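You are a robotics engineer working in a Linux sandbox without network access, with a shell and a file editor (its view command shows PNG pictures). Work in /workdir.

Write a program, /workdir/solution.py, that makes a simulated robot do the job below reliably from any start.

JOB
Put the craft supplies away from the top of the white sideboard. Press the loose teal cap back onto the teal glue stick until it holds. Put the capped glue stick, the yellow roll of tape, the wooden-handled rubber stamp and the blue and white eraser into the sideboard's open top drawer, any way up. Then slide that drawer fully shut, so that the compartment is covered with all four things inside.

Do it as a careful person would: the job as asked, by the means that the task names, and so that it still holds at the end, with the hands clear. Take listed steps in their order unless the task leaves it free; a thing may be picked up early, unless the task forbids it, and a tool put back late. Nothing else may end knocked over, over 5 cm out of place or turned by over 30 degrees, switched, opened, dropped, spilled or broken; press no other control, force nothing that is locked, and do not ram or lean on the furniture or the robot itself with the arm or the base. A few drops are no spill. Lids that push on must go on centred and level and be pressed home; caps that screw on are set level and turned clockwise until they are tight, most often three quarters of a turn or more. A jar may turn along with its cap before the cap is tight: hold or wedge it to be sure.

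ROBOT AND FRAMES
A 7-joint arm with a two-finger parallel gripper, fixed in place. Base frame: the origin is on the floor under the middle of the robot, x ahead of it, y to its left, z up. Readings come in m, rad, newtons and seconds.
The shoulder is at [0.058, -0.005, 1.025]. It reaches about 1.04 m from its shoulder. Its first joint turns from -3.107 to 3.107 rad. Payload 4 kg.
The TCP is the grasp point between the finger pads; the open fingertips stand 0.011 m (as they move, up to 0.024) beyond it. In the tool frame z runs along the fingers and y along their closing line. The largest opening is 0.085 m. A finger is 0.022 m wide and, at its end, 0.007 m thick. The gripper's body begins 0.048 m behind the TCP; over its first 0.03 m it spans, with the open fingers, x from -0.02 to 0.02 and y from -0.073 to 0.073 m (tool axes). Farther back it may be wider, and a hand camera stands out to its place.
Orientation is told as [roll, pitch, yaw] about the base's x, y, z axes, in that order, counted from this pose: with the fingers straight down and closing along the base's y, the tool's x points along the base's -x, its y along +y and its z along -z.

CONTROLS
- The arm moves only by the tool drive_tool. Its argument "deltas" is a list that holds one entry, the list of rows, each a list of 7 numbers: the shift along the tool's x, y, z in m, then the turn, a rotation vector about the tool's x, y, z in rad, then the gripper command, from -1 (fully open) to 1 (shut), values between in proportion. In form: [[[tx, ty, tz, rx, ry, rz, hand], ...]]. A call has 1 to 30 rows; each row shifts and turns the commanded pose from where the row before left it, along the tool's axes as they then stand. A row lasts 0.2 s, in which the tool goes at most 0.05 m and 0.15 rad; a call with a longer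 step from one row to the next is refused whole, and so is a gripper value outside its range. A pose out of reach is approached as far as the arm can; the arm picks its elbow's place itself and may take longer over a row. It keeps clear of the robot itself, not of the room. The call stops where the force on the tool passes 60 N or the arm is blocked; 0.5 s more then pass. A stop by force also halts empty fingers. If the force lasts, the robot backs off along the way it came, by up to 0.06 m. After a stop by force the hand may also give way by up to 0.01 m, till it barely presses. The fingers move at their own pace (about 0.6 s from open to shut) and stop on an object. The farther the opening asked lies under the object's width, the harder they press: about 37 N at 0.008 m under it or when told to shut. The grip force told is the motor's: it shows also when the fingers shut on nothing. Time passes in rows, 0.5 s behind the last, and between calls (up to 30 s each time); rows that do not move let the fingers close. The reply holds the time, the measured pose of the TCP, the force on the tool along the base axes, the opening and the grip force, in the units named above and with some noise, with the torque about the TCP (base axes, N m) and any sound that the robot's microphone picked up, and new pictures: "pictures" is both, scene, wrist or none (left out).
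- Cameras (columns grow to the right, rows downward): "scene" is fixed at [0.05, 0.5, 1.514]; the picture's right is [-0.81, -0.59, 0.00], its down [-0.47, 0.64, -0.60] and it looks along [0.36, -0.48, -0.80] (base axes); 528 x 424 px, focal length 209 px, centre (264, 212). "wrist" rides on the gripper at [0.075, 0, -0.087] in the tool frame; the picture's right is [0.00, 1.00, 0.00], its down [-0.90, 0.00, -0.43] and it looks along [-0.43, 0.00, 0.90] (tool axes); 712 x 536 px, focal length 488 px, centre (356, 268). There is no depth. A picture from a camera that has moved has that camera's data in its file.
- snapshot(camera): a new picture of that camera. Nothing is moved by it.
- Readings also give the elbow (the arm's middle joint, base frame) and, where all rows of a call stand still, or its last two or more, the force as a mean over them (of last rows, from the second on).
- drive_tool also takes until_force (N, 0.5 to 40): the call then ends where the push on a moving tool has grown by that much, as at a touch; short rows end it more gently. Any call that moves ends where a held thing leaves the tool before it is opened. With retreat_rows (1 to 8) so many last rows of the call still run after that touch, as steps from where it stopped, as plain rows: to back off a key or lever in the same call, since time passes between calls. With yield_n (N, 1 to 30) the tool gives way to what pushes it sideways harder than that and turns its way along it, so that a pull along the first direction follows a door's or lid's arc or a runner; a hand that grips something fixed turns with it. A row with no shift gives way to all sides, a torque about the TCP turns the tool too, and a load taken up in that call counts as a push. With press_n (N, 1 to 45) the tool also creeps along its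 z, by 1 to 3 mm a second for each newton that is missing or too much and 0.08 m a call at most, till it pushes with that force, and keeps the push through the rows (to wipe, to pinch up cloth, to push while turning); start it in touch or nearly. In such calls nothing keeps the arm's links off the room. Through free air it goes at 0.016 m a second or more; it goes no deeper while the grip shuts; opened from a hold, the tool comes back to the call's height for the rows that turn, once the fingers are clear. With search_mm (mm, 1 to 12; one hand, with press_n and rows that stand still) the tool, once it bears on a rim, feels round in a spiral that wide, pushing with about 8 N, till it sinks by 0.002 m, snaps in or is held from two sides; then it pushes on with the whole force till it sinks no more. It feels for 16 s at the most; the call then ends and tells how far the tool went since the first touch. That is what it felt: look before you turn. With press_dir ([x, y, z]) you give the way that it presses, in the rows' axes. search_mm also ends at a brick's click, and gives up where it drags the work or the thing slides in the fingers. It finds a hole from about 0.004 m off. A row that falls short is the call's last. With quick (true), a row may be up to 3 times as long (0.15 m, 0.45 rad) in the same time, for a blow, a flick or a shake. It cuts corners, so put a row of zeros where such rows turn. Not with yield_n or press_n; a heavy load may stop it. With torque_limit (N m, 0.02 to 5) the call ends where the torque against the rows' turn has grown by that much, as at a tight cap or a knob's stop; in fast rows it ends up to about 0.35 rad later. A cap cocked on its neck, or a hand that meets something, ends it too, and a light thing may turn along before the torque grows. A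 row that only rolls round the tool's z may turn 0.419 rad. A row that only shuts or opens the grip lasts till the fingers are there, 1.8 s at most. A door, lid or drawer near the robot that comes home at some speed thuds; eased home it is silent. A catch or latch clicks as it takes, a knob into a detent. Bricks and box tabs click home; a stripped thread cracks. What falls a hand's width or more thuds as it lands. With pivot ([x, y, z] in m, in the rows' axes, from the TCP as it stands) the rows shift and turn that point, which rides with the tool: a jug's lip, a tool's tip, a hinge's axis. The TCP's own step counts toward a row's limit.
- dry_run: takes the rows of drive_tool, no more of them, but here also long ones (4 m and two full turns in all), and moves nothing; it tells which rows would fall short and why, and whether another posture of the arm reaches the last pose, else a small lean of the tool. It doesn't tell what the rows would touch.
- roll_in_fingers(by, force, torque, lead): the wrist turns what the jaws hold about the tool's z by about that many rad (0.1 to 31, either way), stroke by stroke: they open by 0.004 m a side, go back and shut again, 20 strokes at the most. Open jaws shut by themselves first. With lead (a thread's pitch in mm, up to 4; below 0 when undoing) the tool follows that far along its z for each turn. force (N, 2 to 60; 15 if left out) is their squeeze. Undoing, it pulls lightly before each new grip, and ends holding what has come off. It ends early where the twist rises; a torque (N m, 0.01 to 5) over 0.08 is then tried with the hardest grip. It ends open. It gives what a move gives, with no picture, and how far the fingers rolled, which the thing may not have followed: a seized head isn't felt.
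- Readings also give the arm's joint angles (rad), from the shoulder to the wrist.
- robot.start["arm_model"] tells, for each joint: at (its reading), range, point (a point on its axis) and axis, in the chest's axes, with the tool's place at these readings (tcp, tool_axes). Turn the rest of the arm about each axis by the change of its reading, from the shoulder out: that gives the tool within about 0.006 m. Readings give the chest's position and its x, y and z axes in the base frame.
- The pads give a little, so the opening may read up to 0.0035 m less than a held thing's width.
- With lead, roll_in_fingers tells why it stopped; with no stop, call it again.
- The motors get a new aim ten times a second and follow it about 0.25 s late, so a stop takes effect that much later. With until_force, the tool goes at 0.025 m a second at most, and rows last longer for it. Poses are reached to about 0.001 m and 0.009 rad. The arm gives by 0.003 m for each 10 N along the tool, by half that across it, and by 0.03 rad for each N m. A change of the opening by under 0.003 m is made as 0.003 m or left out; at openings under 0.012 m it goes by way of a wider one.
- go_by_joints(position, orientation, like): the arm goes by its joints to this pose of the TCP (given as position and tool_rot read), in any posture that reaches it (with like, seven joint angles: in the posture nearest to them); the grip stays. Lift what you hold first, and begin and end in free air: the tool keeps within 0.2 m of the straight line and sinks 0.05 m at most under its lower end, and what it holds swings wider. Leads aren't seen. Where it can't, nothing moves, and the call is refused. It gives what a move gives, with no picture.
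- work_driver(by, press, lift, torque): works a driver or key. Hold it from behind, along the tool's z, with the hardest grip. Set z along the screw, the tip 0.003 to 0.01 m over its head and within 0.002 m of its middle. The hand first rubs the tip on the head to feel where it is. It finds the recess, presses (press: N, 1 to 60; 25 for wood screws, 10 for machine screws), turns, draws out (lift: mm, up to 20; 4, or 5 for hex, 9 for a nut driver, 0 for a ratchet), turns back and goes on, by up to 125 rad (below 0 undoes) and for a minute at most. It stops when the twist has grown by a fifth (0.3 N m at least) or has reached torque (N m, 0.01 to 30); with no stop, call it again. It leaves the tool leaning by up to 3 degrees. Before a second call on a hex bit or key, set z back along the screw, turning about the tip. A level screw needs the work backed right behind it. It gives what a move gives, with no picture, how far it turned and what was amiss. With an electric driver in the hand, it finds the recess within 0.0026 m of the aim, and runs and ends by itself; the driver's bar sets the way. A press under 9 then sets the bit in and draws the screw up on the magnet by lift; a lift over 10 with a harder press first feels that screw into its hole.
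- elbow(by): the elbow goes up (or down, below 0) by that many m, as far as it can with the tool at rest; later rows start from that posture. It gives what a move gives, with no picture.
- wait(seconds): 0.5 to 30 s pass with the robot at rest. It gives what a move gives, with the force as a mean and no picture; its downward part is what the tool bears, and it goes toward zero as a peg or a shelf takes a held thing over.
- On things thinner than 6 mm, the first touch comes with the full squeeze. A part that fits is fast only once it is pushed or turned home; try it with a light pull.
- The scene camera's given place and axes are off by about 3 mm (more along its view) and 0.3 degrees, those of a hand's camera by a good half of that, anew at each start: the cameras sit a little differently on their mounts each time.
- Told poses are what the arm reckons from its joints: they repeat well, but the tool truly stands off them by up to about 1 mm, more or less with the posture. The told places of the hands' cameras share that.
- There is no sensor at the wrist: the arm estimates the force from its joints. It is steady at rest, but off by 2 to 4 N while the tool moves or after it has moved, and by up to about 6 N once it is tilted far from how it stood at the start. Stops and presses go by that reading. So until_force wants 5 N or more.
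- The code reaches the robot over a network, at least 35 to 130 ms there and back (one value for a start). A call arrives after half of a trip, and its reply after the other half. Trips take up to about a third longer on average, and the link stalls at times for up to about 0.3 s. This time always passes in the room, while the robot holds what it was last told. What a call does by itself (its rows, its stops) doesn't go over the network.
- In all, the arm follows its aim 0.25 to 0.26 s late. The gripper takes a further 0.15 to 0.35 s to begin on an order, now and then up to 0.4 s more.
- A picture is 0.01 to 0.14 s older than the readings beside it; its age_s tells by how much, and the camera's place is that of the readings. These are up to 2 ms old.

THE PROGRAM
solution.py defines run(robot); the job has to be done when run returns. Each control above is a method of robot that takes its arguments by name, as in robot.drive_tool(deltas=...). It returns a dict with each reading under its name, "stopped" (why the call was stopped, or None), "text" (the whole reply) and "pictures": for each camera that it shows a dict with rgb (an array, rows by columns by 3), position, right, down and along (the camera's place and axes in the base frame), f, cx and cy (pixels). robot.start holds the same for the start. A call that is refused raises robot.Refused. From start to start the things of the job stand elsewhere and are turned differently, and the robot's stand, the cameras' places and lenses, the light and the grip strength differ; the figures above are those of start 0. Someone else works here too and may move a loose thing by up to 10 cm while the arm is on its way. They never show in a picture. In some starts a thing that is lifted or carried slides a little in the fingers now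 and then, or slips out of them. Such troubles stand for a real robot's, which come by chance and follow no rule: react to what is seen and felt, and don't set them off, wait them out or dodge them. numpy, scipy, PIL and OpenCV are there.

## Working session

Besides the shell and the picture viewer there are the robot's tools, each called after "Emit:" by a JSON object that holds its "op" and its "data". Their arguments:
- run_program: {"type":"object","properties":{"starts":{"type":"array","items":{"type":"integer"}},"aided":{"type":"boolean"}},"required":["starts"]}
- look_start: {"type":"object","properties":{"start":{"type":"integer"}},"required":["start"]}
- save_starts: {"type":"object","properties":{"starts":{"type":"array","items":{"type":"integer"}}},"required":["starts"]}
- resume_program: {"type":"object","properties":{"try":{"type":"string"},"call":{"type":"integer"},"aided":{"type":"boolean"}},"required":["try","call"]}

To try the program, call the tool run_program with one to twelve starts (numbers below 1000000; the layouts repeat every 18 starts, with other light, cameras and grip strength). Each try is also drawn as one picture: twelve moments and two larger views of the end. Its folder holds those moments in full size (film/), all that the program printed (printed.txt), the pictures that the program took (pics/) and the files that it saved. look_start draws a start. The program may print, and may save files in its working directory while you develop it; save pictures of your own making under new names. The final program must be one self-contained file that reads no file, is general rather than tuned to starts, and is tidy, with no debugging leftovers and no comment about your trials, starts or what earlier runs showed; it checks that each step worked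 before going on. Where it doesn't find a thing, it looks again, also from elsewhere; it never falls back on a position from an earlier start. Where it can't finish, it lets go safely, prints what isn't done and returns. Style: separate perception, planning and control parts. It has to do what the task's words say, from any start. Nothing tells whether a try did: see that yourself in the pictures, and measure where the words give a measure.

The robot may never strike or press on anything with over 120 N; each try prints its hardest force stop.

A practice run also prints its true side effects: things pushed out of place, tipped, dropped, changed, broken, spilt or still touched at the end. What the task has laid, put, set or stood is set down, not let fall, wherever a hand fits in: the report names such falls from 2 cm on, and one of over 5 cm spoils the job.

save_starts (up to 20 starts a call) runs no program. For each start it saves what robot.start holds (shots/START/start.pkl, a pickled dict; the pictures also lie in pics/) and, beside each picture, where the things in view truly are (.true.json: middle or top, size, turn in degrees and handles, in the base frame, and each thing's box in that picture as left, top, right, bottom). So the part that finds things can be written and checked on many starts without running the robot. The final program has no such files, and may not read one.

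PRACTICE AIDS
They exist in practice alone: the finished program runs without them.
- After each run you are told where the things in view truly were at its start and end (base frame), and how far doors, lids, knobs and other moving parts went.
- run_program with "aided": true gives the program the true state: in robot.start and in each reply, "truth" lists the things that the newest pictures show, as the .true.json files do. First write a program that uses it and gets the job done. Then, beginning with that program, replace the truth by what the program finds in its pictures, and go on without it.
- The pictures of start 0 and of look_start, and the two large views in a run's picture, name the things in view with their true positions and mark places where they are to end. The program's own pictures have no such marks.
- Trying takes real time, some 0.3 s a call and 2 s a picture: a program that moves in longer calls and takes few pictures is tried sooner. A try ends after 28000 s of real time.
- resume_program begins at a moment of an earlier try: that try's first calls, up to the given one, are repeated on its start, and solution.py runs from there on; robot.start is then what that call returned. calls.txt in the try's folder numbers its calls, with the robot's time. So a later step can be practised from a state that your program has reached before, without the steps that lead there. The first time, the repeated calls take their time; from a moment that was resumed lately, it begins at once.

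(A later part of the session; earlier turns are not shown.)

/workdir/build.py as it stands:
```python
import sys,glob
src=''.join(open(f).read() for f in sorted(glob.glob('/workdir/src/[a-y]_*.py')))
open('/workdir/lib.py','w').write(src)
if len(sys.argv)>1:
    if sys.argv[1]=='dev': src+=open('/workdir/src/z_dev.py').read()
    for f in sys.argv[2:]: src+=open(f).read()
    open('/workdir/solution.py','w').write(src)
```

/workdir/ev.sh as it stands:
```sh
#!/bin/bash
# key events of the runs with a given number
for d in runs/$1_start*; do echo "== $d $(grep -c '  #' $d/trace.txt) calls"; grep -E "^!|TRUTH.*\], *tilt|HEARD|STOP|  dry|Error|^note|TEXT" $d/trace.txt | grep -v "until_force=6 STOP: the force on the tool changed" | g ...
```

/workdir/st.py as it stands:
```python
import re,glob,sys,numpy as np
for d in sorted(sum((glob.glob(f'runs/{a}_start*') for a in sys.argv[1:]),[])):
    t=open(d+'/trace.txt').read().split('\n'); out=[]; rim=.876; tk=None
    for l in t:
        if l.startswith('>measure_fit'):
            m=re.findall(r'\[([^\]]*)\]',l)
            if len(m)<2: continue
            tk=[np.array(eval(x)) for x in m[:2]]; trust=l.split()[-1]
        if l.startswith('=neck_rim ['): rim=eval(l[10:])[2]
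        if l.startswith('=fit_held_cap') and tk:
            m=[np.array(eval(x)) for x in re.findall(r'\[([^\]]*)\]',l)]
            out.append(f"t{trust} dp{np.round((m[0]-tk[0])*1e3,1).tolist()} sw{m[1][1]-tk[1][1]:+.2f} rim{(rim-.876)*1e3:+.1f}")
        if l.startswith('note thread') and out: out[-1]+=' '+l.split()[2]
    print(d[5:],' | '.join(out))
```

Emit:
{"op": "run_program", "data": {"starts": [36,37,38,39,40,41,42,43,44,45,46,47], "aided": true}}

```text
start 36: the program ran to its end; ended at 256 s after 101 calls; force stops 0; side effects: none; picture: runs/036_start36/film.png
truly, at the start (base frame, m): glue stick middle [0.823, 0.212, 0.842], turned 88.0 degrees; washi tape roll middle [0.767, 0.284, 0.807], turned -105.0 degrees; top sideboard drawer inside top [0.58, 0.27, 0.576], turned -90.0 degrees; rubber stamp middle [0.798, 0.094, 0.839], turned 67.0 degrees; eraser middle [0.921, -0.029, 0.806], turned 137.0 degrees; top sideboard drawer middle [0.518, 0.27, 0.628], slid to 0.28 (shut 0.0, open 0.348); sponge middle [0.728, -0.11, 0.816]
truly, at the end (base frame, m): top sideboard drawer middle [0.798, 0.27, 0.628], slid to -0.0 (shut 0.0, open 0.348); kitchen scale middle [0.798, 0.497, 0.809], turned -90.0 degrees; measuring jug middle [0.968, 0.287, 0.872], turned -60.0 degrees; sponge middle [0.728, -0.11, 0.816]; art brush middle [0.972, 0.101, 0.924], turned 94.0 degrees
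truly, parts that move: top sideboard drawer slides from 0 (shut) to 348 (open) mm: 280 at the start, -0 to 280 on the way, -0 at the end; kitchen scale tare button slides from 0 (shut) to 2 (open) mm: -0 at the start, -0 to -0 on the way, -0 at the end; water mister trigger turns from 0 (shut) to 20 (open) degrees: -0 at the start, -0 to -0 on the way, -0 at the end; Advent journal cover turns from 0 (shut) to 175 (open) degrees: -0 at the start, -0 to -0 on the way, -0 at the end; middle sideboard drawer slides from 0 (shut) to 348 (open) mm: 0 at the start, 0 to 0 on the way, 0 at the end; left sideboard door turns from 0 (shut) to 108 (open) degrees: 0 at the start, 0 to 0 on the way, 0 at the end
Trying again: the tape slipped out of the fingers.
All done.

start 37: the program ran to its end; ended at 249 s after 89 calls; force stops 0; side effects: none; picture: runs/036_start37/film.png
truly, at the start (base frame, m): glue stick middle [0.349, 0.629, 0.842], turned -129.0 degrees; washi tape roll middle [0.436, 0.687, 0.807], turned -28.0 degrees; top sideboard drawer inside top [0.219, 0.601, 0.576], turned -45.0 degrees; rubber stamp middle [0.475, 0.604, 0.839], turned -125.0 degrees; eraser middle [0.599, 0.667, 0.806], turned -18.0 degrees; top sideboard drawer middle [0.176, 0.557, 0.628], slid to 0.28 (shut 0.0, open 0.348)
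truly, at the end (base frame, m): top sideboard drawer middle [0.374, 0.755, 0.628], slid to -0.0 (shut 0.0, open 0.348); kitchen scale tare button middle [0.231, 0.776, 0.819], slid to -0.0 (shut 0.0, open 0.002); sponge middle [0.593, 0.437, 0.816]; kitchen scale middle [0.252, 0.876, 0.809], turned -45.0 degrees; measuring jug middle [0.521, 0.848, 0.872], turned -15.0 degrees; tall glass middle [0.677, 0.718, 0.875], turned 45.0 degrees
truly, parts that move: top sideboard drawer slides from 0 (shut) to 348 (open) mm: 280 at the start, -0 to 280 on the way, -0 at the end; kitchen scale tare button slides from 0 (shut) to 2 (open) mm: -0 at the start, -0 to -0 on the way, -0 at the end; Advent journal cover turns from 0 (shut) to 175 (open) degrees: -0 at the start, -0 to -0 on the way, -0 at the end; left sideboard door turns from 0 (shut) to 108 (open) degrees: 0 at the start, 0 to 0 on the way, 0 at the end
All done.

start 38: the program ran to its end; ended at 250 s after 99 calls; force stops 0; side effects: none; picture: runs/036_start38/film.png
truly, at the start (base frame, m): glue stick middle [0.686, 0.237, 0.842], turned -101.0 degrees; washi tape roll middle [0.897, 0.041, 0.807], turned -6.0 degrees; top sideboard drawer inside top [0.58, 0.27, 0.576], turned -90.0 degrees; rubber stamp middle [0.81, -0.151, 0.839], turned 100.0 degrees; eraser middle [0.722, 0.092, 0.806], turned 46.0 degrees; top sideboard drawer middle [0.518, 0.27, 0.628], slid to 0.28 (shut 0.0, open 0.348)
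truly, at the end (base frame, m): top sideboard drawer middle [0.798, 0.27, 0.628], slid to -0.0 (shut 0.0, open 0.348); kitchen scale tare button middle [0.712, 0.392, 0.819], slid to -0.0 (shut 0.0, open 0.002); kitchen scale middle [0.798, 0.447, 0.809], turned -90.0 degrees; measuring jug middle [0.968, 0.237, 0.872], turned -60.0 degrees; sponge middle [0.728, -0.11, 0.816]
truly, parts that move: top sideboard drawer slides from 0 (shut) to 348 (open) mm: 280 at the start, -0 to 280 on the way, -0 at the end; kitchen scale tare button slides from 0 (shut) to 2 (open) mm: -0 at the start, -0 to -0 on the way, -0 at the end; book press crank turns from 0 (shut) to 2520 (open) degrees: 0.1 at the start, 0.1 to 0.1 on the way, 0.1 at the end; water mister trigger turns from 0 (shut) to 20 (open) degrees: -0 at the start, -0 to -0 on the way, -0 at the end; book press platen slides from 0 (shut) to 56 (open) mm: 0 at the start, 0 to 0 on the way, 0 at the end; Advent journal cover turns from 0 (shut) to 175 (open) degrees: -0 at the start, -0 to -0 on the way, -0 at the end; middle sideboard drawer slides from 0 (shut) to 348 (open) mm: 0 at the start, 0 to 0 on the way, 0 at the end; left sideboard door turns from 0 (shut) to 108 (open) degrees: 0 at the start, 0 to 0 on the way, 0 at the end
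Trying again: the tape has been moved.
All done.

start 39: the program ran to its end; ended at 237 s after 84 calls; force stops 0; side effects: none; picture: runs/036_start39/film.png
truly, at the start (base frame, m): glue stick middle [0.63, 0.351, 0.842], turned -23.0 degrees; washi tape roll middle [0.77, 0.376, 0.807], turned -82.0 degrees; top sideboard drawer inside top [0.53, 0.42, 0.576], turned -90.0 degrees; rubber stamp middle [0.694, 0.161, 0.839], turned -135.0 degrees; eraser middle [0.893, 0.21, 0.806], turned 80.0 degrees; top sideboard drawer middle [0.468, 0.42, 0.628], slid to 0.28 (shut 0.0, open 0.348)
truly, at the end (base frame, m): top sideboard drawer middle [0.748, 0.42, 0.628], slid to -0.0 (shut 0.0, open 0.348); kitchen scale middle [0.777, 0.69, 0.809], turned -90.0 degrees; sponge middle [0.678, 0.04, 0.816]; measuring jug middle [0.946, 0.48, 0.872], turned -60.0 degrees; art brush middle [0.951, 0.293, 0.924], turned 94.0 degrees
truly, parts that move: top sideboard drawer slides from 0 (shut) to 348 (open) mm: 280 at the start, -0 to 280 on the way, -0 at the end; kitchen scale tare button slides from 0 (shut) to 2 (open) mm: -0 at the start, -0 to -0 on the way, -0 at the end; Advent journal cover turns from 0 (shut) to 175 (open) degrees: -0 at the start, -0 to -0 on the way, -0 at the end; middle sideboard drawer slides from 0 (shut) to 348 (open) mm: 0 at the start, 0 to 0 on the way, 0 at the end; left sideboard door turns from 0 (shut) to 108 (open) degrees: 0 at the start, 0 to 0 on the way, 0 at the end
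All done.

start 40: the program ran to its end; ended at 217 s after 84 calls; force stops 0; side effects: none; picture: runs/036_start40/film.png
truly, at the start (base frame, m): glue stick middle [0.769, -0.139, 0.842], turned -13.0 degrees; washi tape roll middle [0.676, -0.243, 0.807], turned 78.0 degrees; top sideboard drawer inside top [0.601, -0.148, 0.576], turned -135.0 degrees; rubber stamp middle [0.583, -0.355, 0.839], turned -110.0 degrees; eraser middle [0.611, -0.536, 0.806], turned 173.0 degrees; top sideboard drawer middle [0.557, -0.105, 0.628], slid to 0.28 (shut 0.0, open 0.348)
truly, at the end (base frame, m): top sideboard drawer middle [0.756, -0.303, 0.628], slid to -0.0 (shut 0.0, open 0.348); kitchen scale middle [0.976, -0.141, 0.809], turned -135.0 degrees; sponge middle [0.437, -0.522, 0.816]; measuring jug middle [0.948, -0.41, 0.872], turned -105.0 degrees
truly, parts that move: top sideboard drawer slides from 0 (shut) to 348 (open) mm: 280 at the start, -0 to 280 on the way, -0 at the end; kitchen scale tare button slides from 0 (shut) to 2 (open) mm: -0 at the start, -0 to -0 on the way, -0 at the end; Advent journal cover turns from 0 (shut) to 175 (open) degrees: -0 at the start, -0 to -0 on the way, -0 at the end; middle sideboard drawer slides from 0 (shut) to 348 (open) mm: 0 at the start, 0 to 0 on the way, 0 at the end
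All done.

start 41: the program ran to its end; ended at 249 s after 90 calls; force stops 0; side effects: none; picture: runs/036_start41/film.png
truly, at the start (base frame, m): glue stick middle [0.382, 0.624, 0.842], turned 138.0 degrees; washi tape roll middle [0.434, 0.604, 0.807], turned -31.0 degrees; top sideboard drawer inside top [0.219, 0.53, 0.576], turned -45.0 degrees; rubber stamp middle [0.477, 0.472, 0.839], turned -92.0 degrees; top sideboard drawer middle [0.176, 0.487, 0.628], slid to 0.28 (shut 0.0, open 0.348)
truly, at the end (base frame, m): top sideboard drawer middle [0.374, 0.685, 0.628], slid to -0.0 (shut 0.0, open 0.348); kitchen scale tare button middle [0.211, 0.725, 0.819], slid to -0.0 (shut 0.0, open 0.002); kitchen scale middle [0.233, 0.825, 0.809], turned -45.0 degrees; measuring jug middle [0.501, 0.797, 0.872], turned -15.0 degrees; sponge middle [0.593, 0.366, 0.816]
truly, parts that move: top sideboard drawer slides from 0 (shut) to 348 (open) mm: 280 at the start, -0 to 280 on the way, -0 at the end; kitchen scale tare button slides from 0 (shut) to 2 (open) mm: -0 at the start, -0 to -0 on the way, -0 at the end; Advent journal cover turns from 0 (shut) to 175 (open) degrees: -0 at the start, -0 to -0 on the way, -0 at the end; middle sideboard drawer slides from 0 (shut) to 348 (open) mm: 0 at the start, 0 to 0 on the way, 0 at the end
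All done.

start 42: the program ran to its end; ended at 237 s after 88 calls; force stops 0; side effects: none; picture: runs/036_start42/film.png
truly, at the start (base frame, m): glue stick middle [0.401, 0.614, 0.842], turned 151.0 degrees; washi tape roll middle [0.41, 0.694, 0.807], turned -119.0 degrees; top sideboard drawer inside top [0.219, 0.53, 0.576], turned -45.0 degrees; rubber stamp middle [0.581, 0.494, 0.839], turned -38.0 degrees; eraser middle [0.689, 0.291, 0.806], turned 13.0 degrees; top sideboard drawer middle [0.176, 0.487, 0.628], slid to 0.28 (shut 0.0, open 0.348)
truly, at the end (base frame, m): top sideboard drawer middle [0.374, 0.685, 0.628], slid to -0.0 (shut 0.0, open 0.348); kitchen scale tare button middle [0.254, 0.682, 0.819], slid to -0.0 (shut 0.0, open 0.002); kitchen scale middle [0.276, 0.782, 0.809], turned -45.0 degrees; measuring jug middle [0.544, 0.754, 0.872], turned -15.0 degrees; sponge middle [0.593, 0.366, 0.816]
truly, parts that move: top sideboard drawer slides from 0 (shut) to 348 (open) mm: 280 at the start, -0 to 280 on the way, -0 at the end; kitchen scale tare button slides from 0 (shut) to 2 (open) mm: -0 at the start, -0 to -0 on the way, -0 at the end; book press platen slides from 0 (shut) to 56 (open) mm: 0 at the start, 0 to 0 on the way, 0 at the end; Advent journal cover turns from 0 (shut) to 175 (open) degrees: -0 at the start, -0 to -0 on the way, -0 at the end; right sideboard door turns from 0 (shut) to 108 (open) degrees: 0 at the start, 0 to 0 on the way, 0 at the end
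All done.

start 43: the program ran to its end; ended at 227 s after 85 calls; force stops 0; side effects: none; picture: runs/036_start43/film.png
truly, at the start (base frame, m): glue stick middle [0.443, 0.526, 0.842], turned 44.0 degrees; top sideboard drawer inside top [0.431, 0.388, 0.576], turned -45.0 degrees; rubber stamp middle [0.841, 0.319, 0.839], turned 99.0 degrees; eraser middle [0.563, 0.373, 0.806], turned 60.0 degrees; top sideboard drawer middle [0.388, 0.345, 0.628], slid to 0.28 (shut 0.0, open 0.348)
truly, at the end (base frame, m): top sideboard drawer middle [0.586, 0.543, 0.628], slid to -0.0 (shut 0.0, open 0.348); kitchen scale middle [0.436, 0.776, 0.809], turned -45.0 degrees
truly, parts that move: top sideboard drawer slides from 0 (shut) to 348 (open) mm: 280 at the start, -0 to 280 on the way, -0 at the end; kitchen scale tare button slides from 0 (shut) to 2 (open) mm: -0 at the start, -0 to -0 on the way, -0 at the end; Advent journal cover turns from 0 (shut) to 175 (open) degrees: -0 at the start, -0 to -0 on the way, -0 at the end; middle sideboard drawer slides from 0 (shut) to 348 (open) mm: 0 at the start, 0 to 0 on the way, 0 at the end; left sideboard door turns from 0 (shut) to 108 (open) degrees: 0 at the start, 0 to 0 on the way, 0 at the end
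All done.

start 44: the program ran to its end; ended at 219 s after 84 calls; force stops 0; side effects: none; picture: runs/036_start44/film.png
truly, at the start (base frame, m): glue stick middle [0.708, 0.09, 0.842], turned -98.0 degrees; washi tape roll middle [0.838, 0.114, 0.807], turned 87.0 degrees; top sideboard drawer inside top [0.58, 0.07, 0.576], turned -90.0 degrees; rubber stamp middle [0.903, -0.07, 0.839], turned 84.0 degrees; eraser middle [0.742, -0.1, 0.806], turned 109.0 degrees; top sideboard drawer middle [0.518, 0.07, 0.628], slid to 0.28 (shut 0.0, open 0.348); sponge middle [0.728, -0.31, 0.816]
truly, at the end (base frame, m): top sideboard drawer middle [0.798, 0.07, 0.628], slid to -0.0 (shut 0.0, open 0.348); kitchen scale tare button middle [0.712, 0.369, 0.819], slid to -0.0 (shut 0.0, open 0.002); kitchen scale middle [0.798, 0.424, 0.809], turned -90.0 degrees; measuring jug middle [0.968, 0.214, 0.872], turned -60.0 degrees
truly, parts that move: top sideboard drawer slides from 0 (shut) to 348 (open) mm: 280 at the start, -0 to 280 on the way, -0 at the end; kitchen scale tare button slides from 0 (shut) to 2 (open) mm: -0 at the start, -0 to -0 on the way, -0 at the end; Advent journal cover turns from 0 (shut) to 175 (open) degrees: -0 at the start, -0 to -0 on the way, -0 at the end; middle sideboard drawer slides from 0 (shut) to 348 (open) mm: 0 at the start, 0 to 0 on the way, 0 at the end; left sideboard door turns from 0 (shut) to 108 (open) degrees: 0 at the start, 0 to 0 on the way, 0 at the end
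All done.

start 45: the program ran to its end; ended at 244 s after 87 calls; force stops 0; side effects: none; picture: runs/036_start45/film.png
truly, at the start (base frame, m): glue stick middle [0.706, 0.202, 0.842], turned 42.0 degrees; washi tape roll middle [0.764, 0.2, 0.807], turned 17.0 degrees; top sideboard drawer inside top [0.58, 0.17, 0.576], turned -90.0 degrees; rubber stamp middle [0.792, 0.043, 0.839], turned 97.0 degrees; eraser middle [0.878, -0.087, 0.806], turned -151.0 degrees; top sideboard drawer middle [0.518, 0.17, 0.628], slid to 0.28 (shut 0.0, open 0.348); glue stick cap middle [0.684, 0.15, 0.812], turned 0.0 degrees; kitchen scale tare button middle [0.666, 0.385, 0.819], slid to -0.0 (shut 0.0, open 0.002); art brush middle [0.926, 0.043, 0.924], turned 94.0 degrees
truly, at the end (base frame, m): top sideboard drawer middle [0.798, 0.17, 0.628], slid to -0.0 (shut 0.0, open 0.348); kitchen scale tare button middle [0.666, 0.385, 0.819], slid to -0.0 (shut 0.0, open 0.002); kitchen scale middle [0.752, 0.44, 0.809], turned -90.0 degrees; measuring jug middle [0.921, 0.23, 0.872], turned -60.0 degrees; water mister middle [0.962, 0.44, 0.912], turned -90.0 degrees; art brush middle [0.926, 0.043, 0.924], turned 94.0 degrees; tall glass middle [0.94, 0.028, 0.875], turned 0.0 degrees; art brush middle [0.954, 0.045, 0.926], turned 50.0 degrees
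truly, parts that move: top sideboard drawer slides from 0 (shut) to 348 (open) mm: 280 at the start, -0 to 280 on the way, -0 at the end; kitchen scale tare button slides from 0 (shut) to 2 (open) mm: -0 at the start, -0 to -0 on the way, -0 at the end; Advent journal cover turns from 0 (shut) to 175 (open) degrees: -0 at the start, -0 to -0 on the way, -0 at the end; middle sideboard drawer slides from 0 (shut) to 348 (open) mm: 0 at the start, 0 to 0 on the way, 0 at the end; right sideboard door turns from 0 (shut) to 108 (open) degrees: 0 at the start, 0 to 0 on the way, 0 at the end
All done.

start 46: the program ran to its end; ended at 246 s after 100 calls; force stops 0; side effects: none; picture: runs/036_start46/film.png
truly, at the start (base frame, m): glue stick middle [0.071, 0.83, 0.842], turned -101.0 degrees; washi tape roll middle [0.067, 0.664, 0.807], turned 62.0 degrees; rubber stamp middle [0.284, 0.756, 0.839], turned 107.0 degrees; eraser middle [0.243, 0.679, 0.806], turned -40.0 degrees; top sideboard drawer middle [0.13, 0.518, 0.628], slid to 0.28 (shut 0.0, open 0.348)
truly, at the end (base frame, m): top sideboard drawer middle [0.13, 0.798, 0.628], slid to -0.0 (shut 0.0, open 0.348); sponge middle [0.51, 0.728, 0.816]; tall glass middle [0.211, 0.986, 0.875], turned 90.0 degrees
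truly, parts that move: top sideboard drawer slides from 0 (shut) to 348 (open) mm: 280 at the start, -0 to 280 on the way, -0 at the end; kitchen scale tare button slides from 0 (shut) to 2 (open) mm: -0 at the start, -0 to -0 on the way, -0 at the end; Advent journal cover turns from 0 (shut) to 175 (open) degrees: -0 at the start, -0 to -0 on the way, -0 at the end; middle sideboard drawer slides from 0 (shut) to 348 (open) mm: 0 at the start, 0 to 0 on the way, 0 at the end; right sideboard door turns from 0 (shut) to 108 (open) degrees: 0 at the start, 0 to 0 on the way, 0 at the end
Trying again: the fingers did not close on the eraser as they should.
All done.

start 47: the program ran to its end; ended at 217 s after 83 calls; force stops 0; side effects: none; picture: runs/036_start47/film.png
truly, at the start (base frame, m): glue stick middle [0.822, 0.006, 0.842], turned -35.0 degrees; washi tape roll middle [0.737, -0.074, 0.807], turned 36.0 degrees; top sideboard drawer inside top [0.58, -0.18, 0.576], turned -90.0 degrees; rubber stamp middle [0.67, -0.364, 0.839], turned 8.0 degrees; eraser middle [0.721, -0.211, 0.806], turned -64.0 degrees; top sideboard drawer middle [0.518, -0.18, 0.628], slid to 0.28 (shut 0.0, open 0.348)
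truly, at the end (base frame, m): top sideboard drawer middle [0.798, -0.18, 0.628], slid to -0.0 (shut 0.0, open 0.348); sponge middle [0.728, -0.56, 0.816]; tall glass middle [0.986, -0.256, 0.875], turned 0.0 degrees
truly, parts that move: top sideboard drawer slides from 0 (shut) to 348 (open) mm: 280 at the start, -0 to 280 on the way, -0 at the end; kitchen scale tare button slides from 0 (shut) to 2 (open) mm: -0 at the start, -0 to -0 on the way, -0 at the end; Advent journal cover turns from 0 (shut) to 175 (open) degrees: -0 at the start, -0 to -0 on the way, -0 at the end; middle sideboard drawer slides from 0 (shut) to 348 (open) mm: 0 at the start, 0 to 0 on the way, 0 at the end; book press platen slides from 0 (shut) to 56 (open) mm: 0 at the start, 0 to 0 on the way, 0 at the end; book press crank turns from 0 (shut) to 2520 (open) degrees: 0.1 at the start, 0.1 to 0.1 on the way, 0.1 at the end
All done.
```

```bash
cd /workdir && ./ev.sh 036 | grep -v "stops so far: [0-9]*$" | grep -v "HEARD:\(snap\|click\)" | head -80; python st.py 036
```

```text
== runs/036_start36 85 calls
note thread True [-0.2  0.3  0.1]
  #41 24 t92.4 p[0.6833,0.301,0.8419] w0.0 STOP: the held thing left the tool; the commanded pose is now the measured   g23.5 
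!set_down Trouble the tape slipped out of the fingers
  TEXT out of reach,approached as far as the arm can: row 1
== runs/036_start37 76 calls
note thread True [ 0.2  0.1 -0.2]
  TEXT out of reach,approached as far as the arm can: row 1
== runs/036_start38 84 calls
note thread True [ 0.6 -0.  -0.1]
!pick Trouble the tape has been moved
  TEXT out of reach,approached as far as the arm can: row 1
== runs/036_start39 71 calls
note thread True [0.2 0.1 0.6]
== runs/036_start40 71 calls
note thread True [-0.4  0.5  0.1]
  TEXT out of reach,approached as far as the arm can: row 1
== runs/036_start41 76 calls
note thread True [ 0.6 -0.1 -0.2]
  TEXT out of reach,approached as far as the arm can: row 1
== runs/036_start42 75 calls
note thread True [-0.   0.1  0.3]
  TEXT out of reach,approached as far as the arm can: row 1
== runs/036_start43 72 calls
note thread True [-0.1  0.   0.5]
  TEXT out of reach,approached as far as the arm can: row 1
== runs/036_start44 71 calls
note thread True [-0.   0.2 -0.2]
  TEXT out of reach,approached as far as the arm can: row 1
== runs/036_start45 74 calls
note thread True [ 0.9 -0.4 -0. ]
  TEXT out of reach,approached as far as the arm can: row 1
== runs/036_start46 85 calls
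note thread True [-0.  -0.2 -0. ]
!pick Trouble the fingers did not close on the eraser as they should
  TEXT out of reach,approached as far as the arm can: row 1
== runs/036_start47 70 calls
note thread True [ 0.4 -0.1  0.5]
036_start36 t0.0028 dp[0.5, -1.3, -1.2] sw+0.00 rim+1.3 True
036_start37 t0.0028 dp[0.3, 0.4, 2.6] sw-0.01 rim-0.9 True
036_start38 t0.0028 dp[3.4, -0.8, -6.4] sw+0.00 rim+7.0 True
036_start39 t0.0028 dp[-1.4, 1.3, -0.6] sw+0.00 rim+1.1 True
036_start40 t0.0028 dp[-0.3, 0.8, -1.1] sw-0.01 rim+0.8 True
036_start41 t0.0028 dp[-2.0, -0.2, 2.6] sw+0.00 rim-3.8 True
036_start42 t0.0028 dp[1.0, 0.5, -0.1] sw+0.00 rim+0.4 True
036_start43 t0.0028 dp[1.4, 1.9, -0.7] sw+0.00 rim+1.3 True
036_start44 t0.0028 dp[0.4, 0.1, -1.6] sw+0.00 rim+1.6 True
036_start45 t0.0028 dp[-1.4, 0.7, 2.8] sw-0.01 rim-0.6 True
036_start46 t0.0028 dp[-1.9, 1.1, 2.7] sw+0.00 rim-1.9 True
036_start47 t0.0028 dp[1.6, -0.3, -0.9] sw+0.00 rim+1.1 True
```

```bash
cd /workdir && python build.py final && wc solution.py && sed -n 1,330p solution.py
```

```text
 1820 10255 89259 solution.py
"""Cap the glue stick, put the craft supplies into the open drawer and slide it shut.

The file has five parts: geometry and models, perception, planning, control, and the job.
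Lengths are in metres and angles in radians, in the robot's base frame unless noted.
"""
import contextlib
import copy
import itertools
from dataclasses import dataclass

import cv2
import numpy as np
from scipy.ndimage import distance_transform_edt, map_coordinates
from scipy.optimize import minimize
from scipy.spatial.transform import Rotation

# ======================================================================================
# Geometry and models
# ======================================================================================

UP = np.array([0.0, 0.0, 1.0])
FINGERS_DOWN = np.diag([1.0, -1.0, -1.0])


class Trouble(Exception):
    """A step could not be done."""


def turn(axis, angle):
    """Rotation matrix about axis 0, 1 or 2."""
    i, j = (axis + 1) % 3, (axis + 2) % 3
    matrix = np.eye(3)
    matrix[i, i] = matrix[j, j] = np.cos(angle)
    matrix[j, i], matrix[i, j] = np.sin(angle), -np.sin(angle)
    return matrix


def wrap(angle):
    return (angle + np.pi) % (2 * np.pi) - np.pi


def ramp(value, zero, one):
    return np.clip((value - zero) / (one - zero), 0.0, 1.0)


def attitude(yaw, pitch, roll=0.0):
    """Tool axes. Yaw is the side that the camera is on; pitch leans the fingers that way."""
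    return turn(2, yaw) @ turn(1, -pitch) @ turn(0, roll) @ FINGERS_DOWN


def attitude_angles(axes):
    yaw, pitch, roll = Rotation.from_matrix(axes @ FINGERS_DOWN).as_euler("ZYX")
    return np.array([yaw, -pitch, roll])


@dataclass
class Pose:
    """A frame: its origin p, and its axes as the columns of R."""
    p: np.ndarray
    R: np.ndarray

    def outer(self, points):
        return np.asarray(points) @ self.R.T + self.p

    def inner(self, points):
        return (np.asarray(points) - self.p) @ self.R

    def shifted(self, by):
        return Pose(self.p + by, self.R)

    def __matmul__(self, other):
        return Pose(self.outer(other.p), self.R @ other.R)

    def inverse(self):
        return Pose(-self.p @ self.R, self.R.T)


def corners(low, high):
    return np.array(list(itertools.product(*zip(low, high))), float)


def ring(radius, z, count=28):
    angle = np.arange(count) * 2 * np.pi / count
    return np.c_[radius * np.cos(angle), radius * np.sin(angle), np.full(count, z)]


def lathe(*profile):
    """Points of a round convex body, from (radius, height) pairs."""
    return np.vstack([ring(radius, z) for radius, z in profile])


def box_distance(points, low, high):
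    """Signed distance from points to a box."""
    beyond = np.maximum(np.subtract(low, points), np.subtract(points, high))
    return np.linalg.norm(np.maximum(beyond, 0), axis=-1) + np.minimum(beyond.max(-1), 0)


def arc(radius, z, count=72):
    """A level circle as an edge: its points and its tangents."""
    points = ring(radius, z, count)
    return points, np.cross(UP, points) / radius


def line(start, end, count):
    """A straight edge: its points and its tangents."""
    step = np.subtract(end, start)
    return np.linspace(start, end, count), np.tile(step / np.linalg.norm(step), (count, 1))


def joined(*edges):
    return tuple(np.vstack(part) for part in zip(*edges))


@dataclass
class Grip:
    """Where a thing may be taken: a point, the closing lines through it, and the width there."""
    point: tuple
    lines: np.ndarray
    width: float
    depth: float = 0.011    # how far up the pads the point should lie
    cost: float = 0.0


@dataclass(eq=False)
class Kind:
    """A kind of thing. Its frame has z up and the origin under its middle when it stands."""
    name: str
    colour: str
    parts: list             # convex bodies as (points, has the colour)
    stances: list           # ways to rest, as (rotation, period of its look about the vertical)
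    grips: list
    round: bool = False

    def __post_init__(self):
        self.points = np.vstack([points for points, _ in self.parts])
        self.low, self.high = self.points.min(0), self.points.max(0)
        self.middle = (self.low + self.high) / 2
        painted = np.vstack([points for points, coloured in self.parts if coloured])
        self.spot = (painted.min(0) + painted.max(0)) / 2
        self.span = float(np.linalg.norm(np.ptp(painted, axis=0)))

    def resting(self, stance, x, y, yaw, level):
        """Pose on a surface at that level, with the coloured part over (x, y)."""
        axes = turn(2, yaw) @ self.stances[stance][0]
        origin = np.array([x, y, 0.0]) - axes @ self.spot
        origin[2] = level - (self.points @ axes[2]).min()
        return Pose(origin, axes)


@dataclass(eq=False)
class Thing:
    kind: Kind
    pose: Pose
    likeness: float = 0.0
    studied: bool = False   # seen from several sides since it was last moved

    @property
    def middle(self):
        return self.pose.outer(self.kind.middle)

    @property
    def foot(self):
        return float(self.pose.outer(self.kind.points)[:, 2].min())

    @property
    def upright(self):
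        return self.pose.R[2, 2] > 0.9

    def distance(self, points):
        local = self.pose.inner(points)
        if self.kind.round:
            local = np.c_[np.hypot(*local[:, :2].T), np.zeros(len(local)), local[:, 2]]
            return box_distance(local, self.kind.low, self.kind.high)
        return np.min([box_distance(local, part.min(0), part.max(0)) for part, _ in self.kind.parts], axis=0)


X_LINE, Y_LINE, Z_LINE = np.eye(3)[:, None]
ANY_LINE = ring(1.0, 0.0, 36)[:18]
STANDING, ON_SIDE = np.eye(3), turn(0, np.pi / 2)
CAP_RADIUS, CAP_HEIGHT = 0.013, 0.024
GLUE_TOP, NECK_TOP, CAP_HOME = 0.0835, 0.076, 0.0665     # heights above the stick's foot
STICK_BODY = [(lathe((0.0118, 0.0), (0.0118, 0.0135)), False),
              (lathe((0.0125, 0.0135), (0.0125, 0.0615)), True),
              (lathe((0.0125, 0.0615), (0.0125, 0.066)), False)]

STICK_RIMS = [(0.0125, 0.0615), (0.0125, 0.0655), (0.0107, 0.066), (0.0106, 0.0757), (0.0088, 0.0825)]
CAP_RIMS = [(CAP_RADIUS, 0.0), (CAP_RADIUS, CAP_HEIGHT - 0.001), (CAP_RADIUS - 0.001, CAP_HEIGHT)]

CAP = Kind("cap", "teal", [(lathe((CAP_RADIUS, 0.0), (CAP_RADIUS, CAP_HEIGHT)), True)],
           [(STANDING, 0), (ON_SIDE, np.pi)],
           [Grip((0, 0, 0.013), ANY_LINE, 0.026), Grip((0, 0, 0.012), Z_LINE, CAP_HEIGHT, cost=0.5)], round=True)
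OPEN_STICK = Kind("open glue stick", "teal",
                  STICK_BODY + [(lathe((0.0107, 0.066), (0.0107, NECK_TOP), (0.009, GLUE_TOP)), False)],
                  [(STANDING, 0), (ON_SIDE, np.pi)], [Grip((0, 0, 0.05), ANY_LINE, 0.025)], round=True)
STICK = Kind("glue stick", "teal",
             STICK_BODY + [(lathe((CAP_RADIUS, CAP_HOME), (CAP_RADIUS, CAP_HOME + CAP_HEIGHT)), True)],
             [(STANDING, 0), (ON_SIDE, 2 * np.pi)],
             [Grip((0, 0, 0.07), ANY_LINE, 0.026, 0.016, 0.3), Grip((0, 0, 0.045), ANY_LINE, 0.025, 0.016)],
             round=True)
TAPE = Kind("tape", "yellow",
            [(lathe((0.0205, 0.0), (0.0205, 0.015)), True),
             (ring(0.0148, 0.0), False), (ring(0.0148, 0.015), False)],
            [(STANDING, 0), (ON_SIDE, np.pi)],
            [Grip((0, 0, 0.008), ANY_LINE, 0.041, 0.02), Grip((0, 0, 0.0075), Z_LINE, 0.015, 0.012, 0.5)],
            round=True)
STAMP = Kind("stamp", "wood",
             [(corners((-0.031, -0.0125, 0.0), (0.031, 0.0125, 0.004)), False),
              (corners((-0.031, -0.0135, 0.004), (0.031, 0.0135, 0.018)), True),
              (corners((-0.025, -0.0137, 0.004), (0.025, -0.0135, 0.0175)), False),
              (lathe((0.0085, 0.018), (0.007, 0.04)), True),
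              (lathe((0.007, 0.04), (0.0135, 0.051), (0.016, 0.061), (0.0145, 0.069), (0.009, 0.0755),
                     (0.002, 0.078)), True)],
             [(axes, 2 * np.pi) for axes in (STANDING, turn(0, 1.52), turn(0, -1.52), turn(1, 1.9))],
             [Grip((0, 0, 0.061), ANY_LINE, 0.032, 0.02)])
ERASER = Kind("eraser", "blue",
              [(corners((-0.031, -0.011, 0.0), (0.01, 0.011, 0.012)), True),
               (corners((0.01, -0.011, 0.0), (0.031, 0.011, 0.012)), False)],
              [(STANDING, np.pi), (ON_SIDE, np.pi)],
              [Grip((-0.003, 0, 0.006), Y_LINE, 0.022, 0.02), Grip((0, 0, 0.006), Z_LINE, 0.012, 0.02),
               Grip((0, 0, 0.006), X_LINE, 0.062, 0.02, 0.8)])
SUPPLIES = [STICK, TAPE, STAMP, ERASER]


@dataclass
class Sideboard:
    """The frame lies on the floor under the top's front edge, on the drawer's middle line,
    with x into the sideboard. The drawer stands out by `opening`."""
    frame: Pose
    opening: float

    TOP, DEPTH, HALF_LENGTH, FACE, SIDE_WALL = 0.8, 0.45, 0.745, 0.012, -0.95
    FLOOR, HALF_FLOOR, RAIL = 0.576, 0.202, (0.222, 0.725)
    PANEL_TOP, PANEL_FOOT, HALF_PANEL, PANEL_THICKNESS = 0.777, 0.55, 0.243, 0.018
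    PERCH = TOP + 0.074     # the level of a cap that sits loosely on the standing stick
    DOOR_KNOBS = ((-0.005, -0.276, 0.66), (-0.005, 0.276, 0.66))

    @classmethod
    def at(cls, heading, x, y, opening):
        """From its heading and the robot's place (x, y) in the sideboard's own frame."""
        axes = turn(2, heading)
        return cls(Pose(-axes @ [x, y, 0.0], axes), opening)

    @property
    def numbers(self):
        return np.array([self.heading, *self.frame.inner(np.zeros(3))[:2], self.opening])

    @property
    def heading(self):
        return float(np.arctan2(self.frame.R[1, 0], self.frame.R[0, 0]))

    @property
    def panel(self):
        """x of the outer face of the drawer's front panel."""
        return self.FACE - self.opening

    def level(self, thing):
        """Height of what a thing rests on."""
        return min((self.FLOOR, self.TOP, self.PERCH), key=lambda level: abs(level - thing.foot))

    def over_top(self, points, margin=0.0):
        x, y, _ = self.frame.inner(points).T
        return (x > margin) & (x < self.DEPTH - margin) & (np.abs(y) < self.HALF_LENGTH - margin)

    def over_drawer(self, points, margin=0.0):
        x, y, _ = self.frame.inner(points).T
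        return (x > self.panel + 0.03 + margin) & (x < 0.12) & (np.abs(y) < self.HALF_FLOOR - margin)


def fingertip(opening):
    """How far the fingertips stand beyond the TCP."""
    return -0.033 + np.sqrt(0.057 ** 2 - (opening / 2 - 0.0063) ** 2)


def finger_boxes(opening):
    """Pads and their linkages in the tool frame, as (low, high) corners."""
    tip, half = fingertip(opening), opening / 2
    right = [((-0.011, half, tip - 0.038), (0.011, half + 0.007, tip)),
             ((-0.013, half + 0.004, tip - 0.06), (0.013, half + 0.018, tip - 0.018)),
             ((-0.02, half * 0.5, -0.075), (0.02, max(half + 0.03, 0.06), tip - 0.045))]
    return right + [((a[0], -b[1], a[2]), (b[0], -a[1], b[2])) for a, b in right]


HAND_BOXES = [((-0.036, -0.042, -0.3), (0.036, 0.042, -0.055)),      # body and wrist
              ((0.04, -0.016, -0.13), (0.098, 0.016, -0.078)),       # camera
              ((0.035, -0.047, -0.176), (0.075, 0.047, -0.146)),
              ((-0.06, -0.018, -0.12), (-0.035, 0.018, -0.07))]


# ======================================================================================
# Perception
# ======================================================================================

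# Colours as log(red/green), log(blue/green) against white: direction, tolerance on it,
# and the strength at which a pixel counts half.
COLOURS = {"teal": (2.92, 0.3, 0.18), "blue": (2.2, 0.25, 0.38),
           "yellow": (-1.35, 0.17, 0.38), "wood": (-0.93, 0.18, 0.27)}


def sample(image, pixels):
    """Bilinear values of an image at (column, row) positions."""
    pixels = np.clip(pixels, 0, np.array(image.shape[1::-1]) - 1.001)
    column, row = pixels.astype(int).T
    right, down = (pixels % 1).T.reshape(2, -1, *[1] * (image.ndim - 2))
    upper = image[row, column] * (1 - right) + image[row, column + 1] * right
    lower = image[row + 1, column] * (1 - right) + image[row + 1, column + 1] * right
    return upper * (1 - down) + lower * down


def fill_hull(image, pixels, value):
    hull = cv2.convexHull(np.round(np.clip(pixels, -4000, 4000) * 16).astype(np.int32))
    cv2.fillConvexPoly(image, hull, value, cv2.LINE_8, 4)


class View:
    """A picture with its camera. `covers` are convex bodies that stand in its way."""

    def __init__(self, picture, covers=()):
        self.rgb = np.asarray(picture["rgb"], np.float32)
        self.camera = Pose(np.array(picture["position"], float),
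                           np.array([picture[axis] for axis in ("right", "down", "along")], float).T)
        self.focal = float(picture["f"])
        self.centre = np.array([picture["cx"], picture["cy"]]) - 0.5
        self.size = np.array(self.rgb.shape[1::-1])
        self.clear = np.ones(self.rgb.shape[:2], np.uint8)
        for body in covers:
            self.cover(body)
        self.clear = cv2.erode(self.clear, np.ones((9, 9), np.uint8))
        smooth = cv2.GaussianBlur(self.rgb, (0, 0), 0.8)
        logs = np.log(smooth + 6)
        chroma = logs[..., ::2] - logs[..., 1:2]
```

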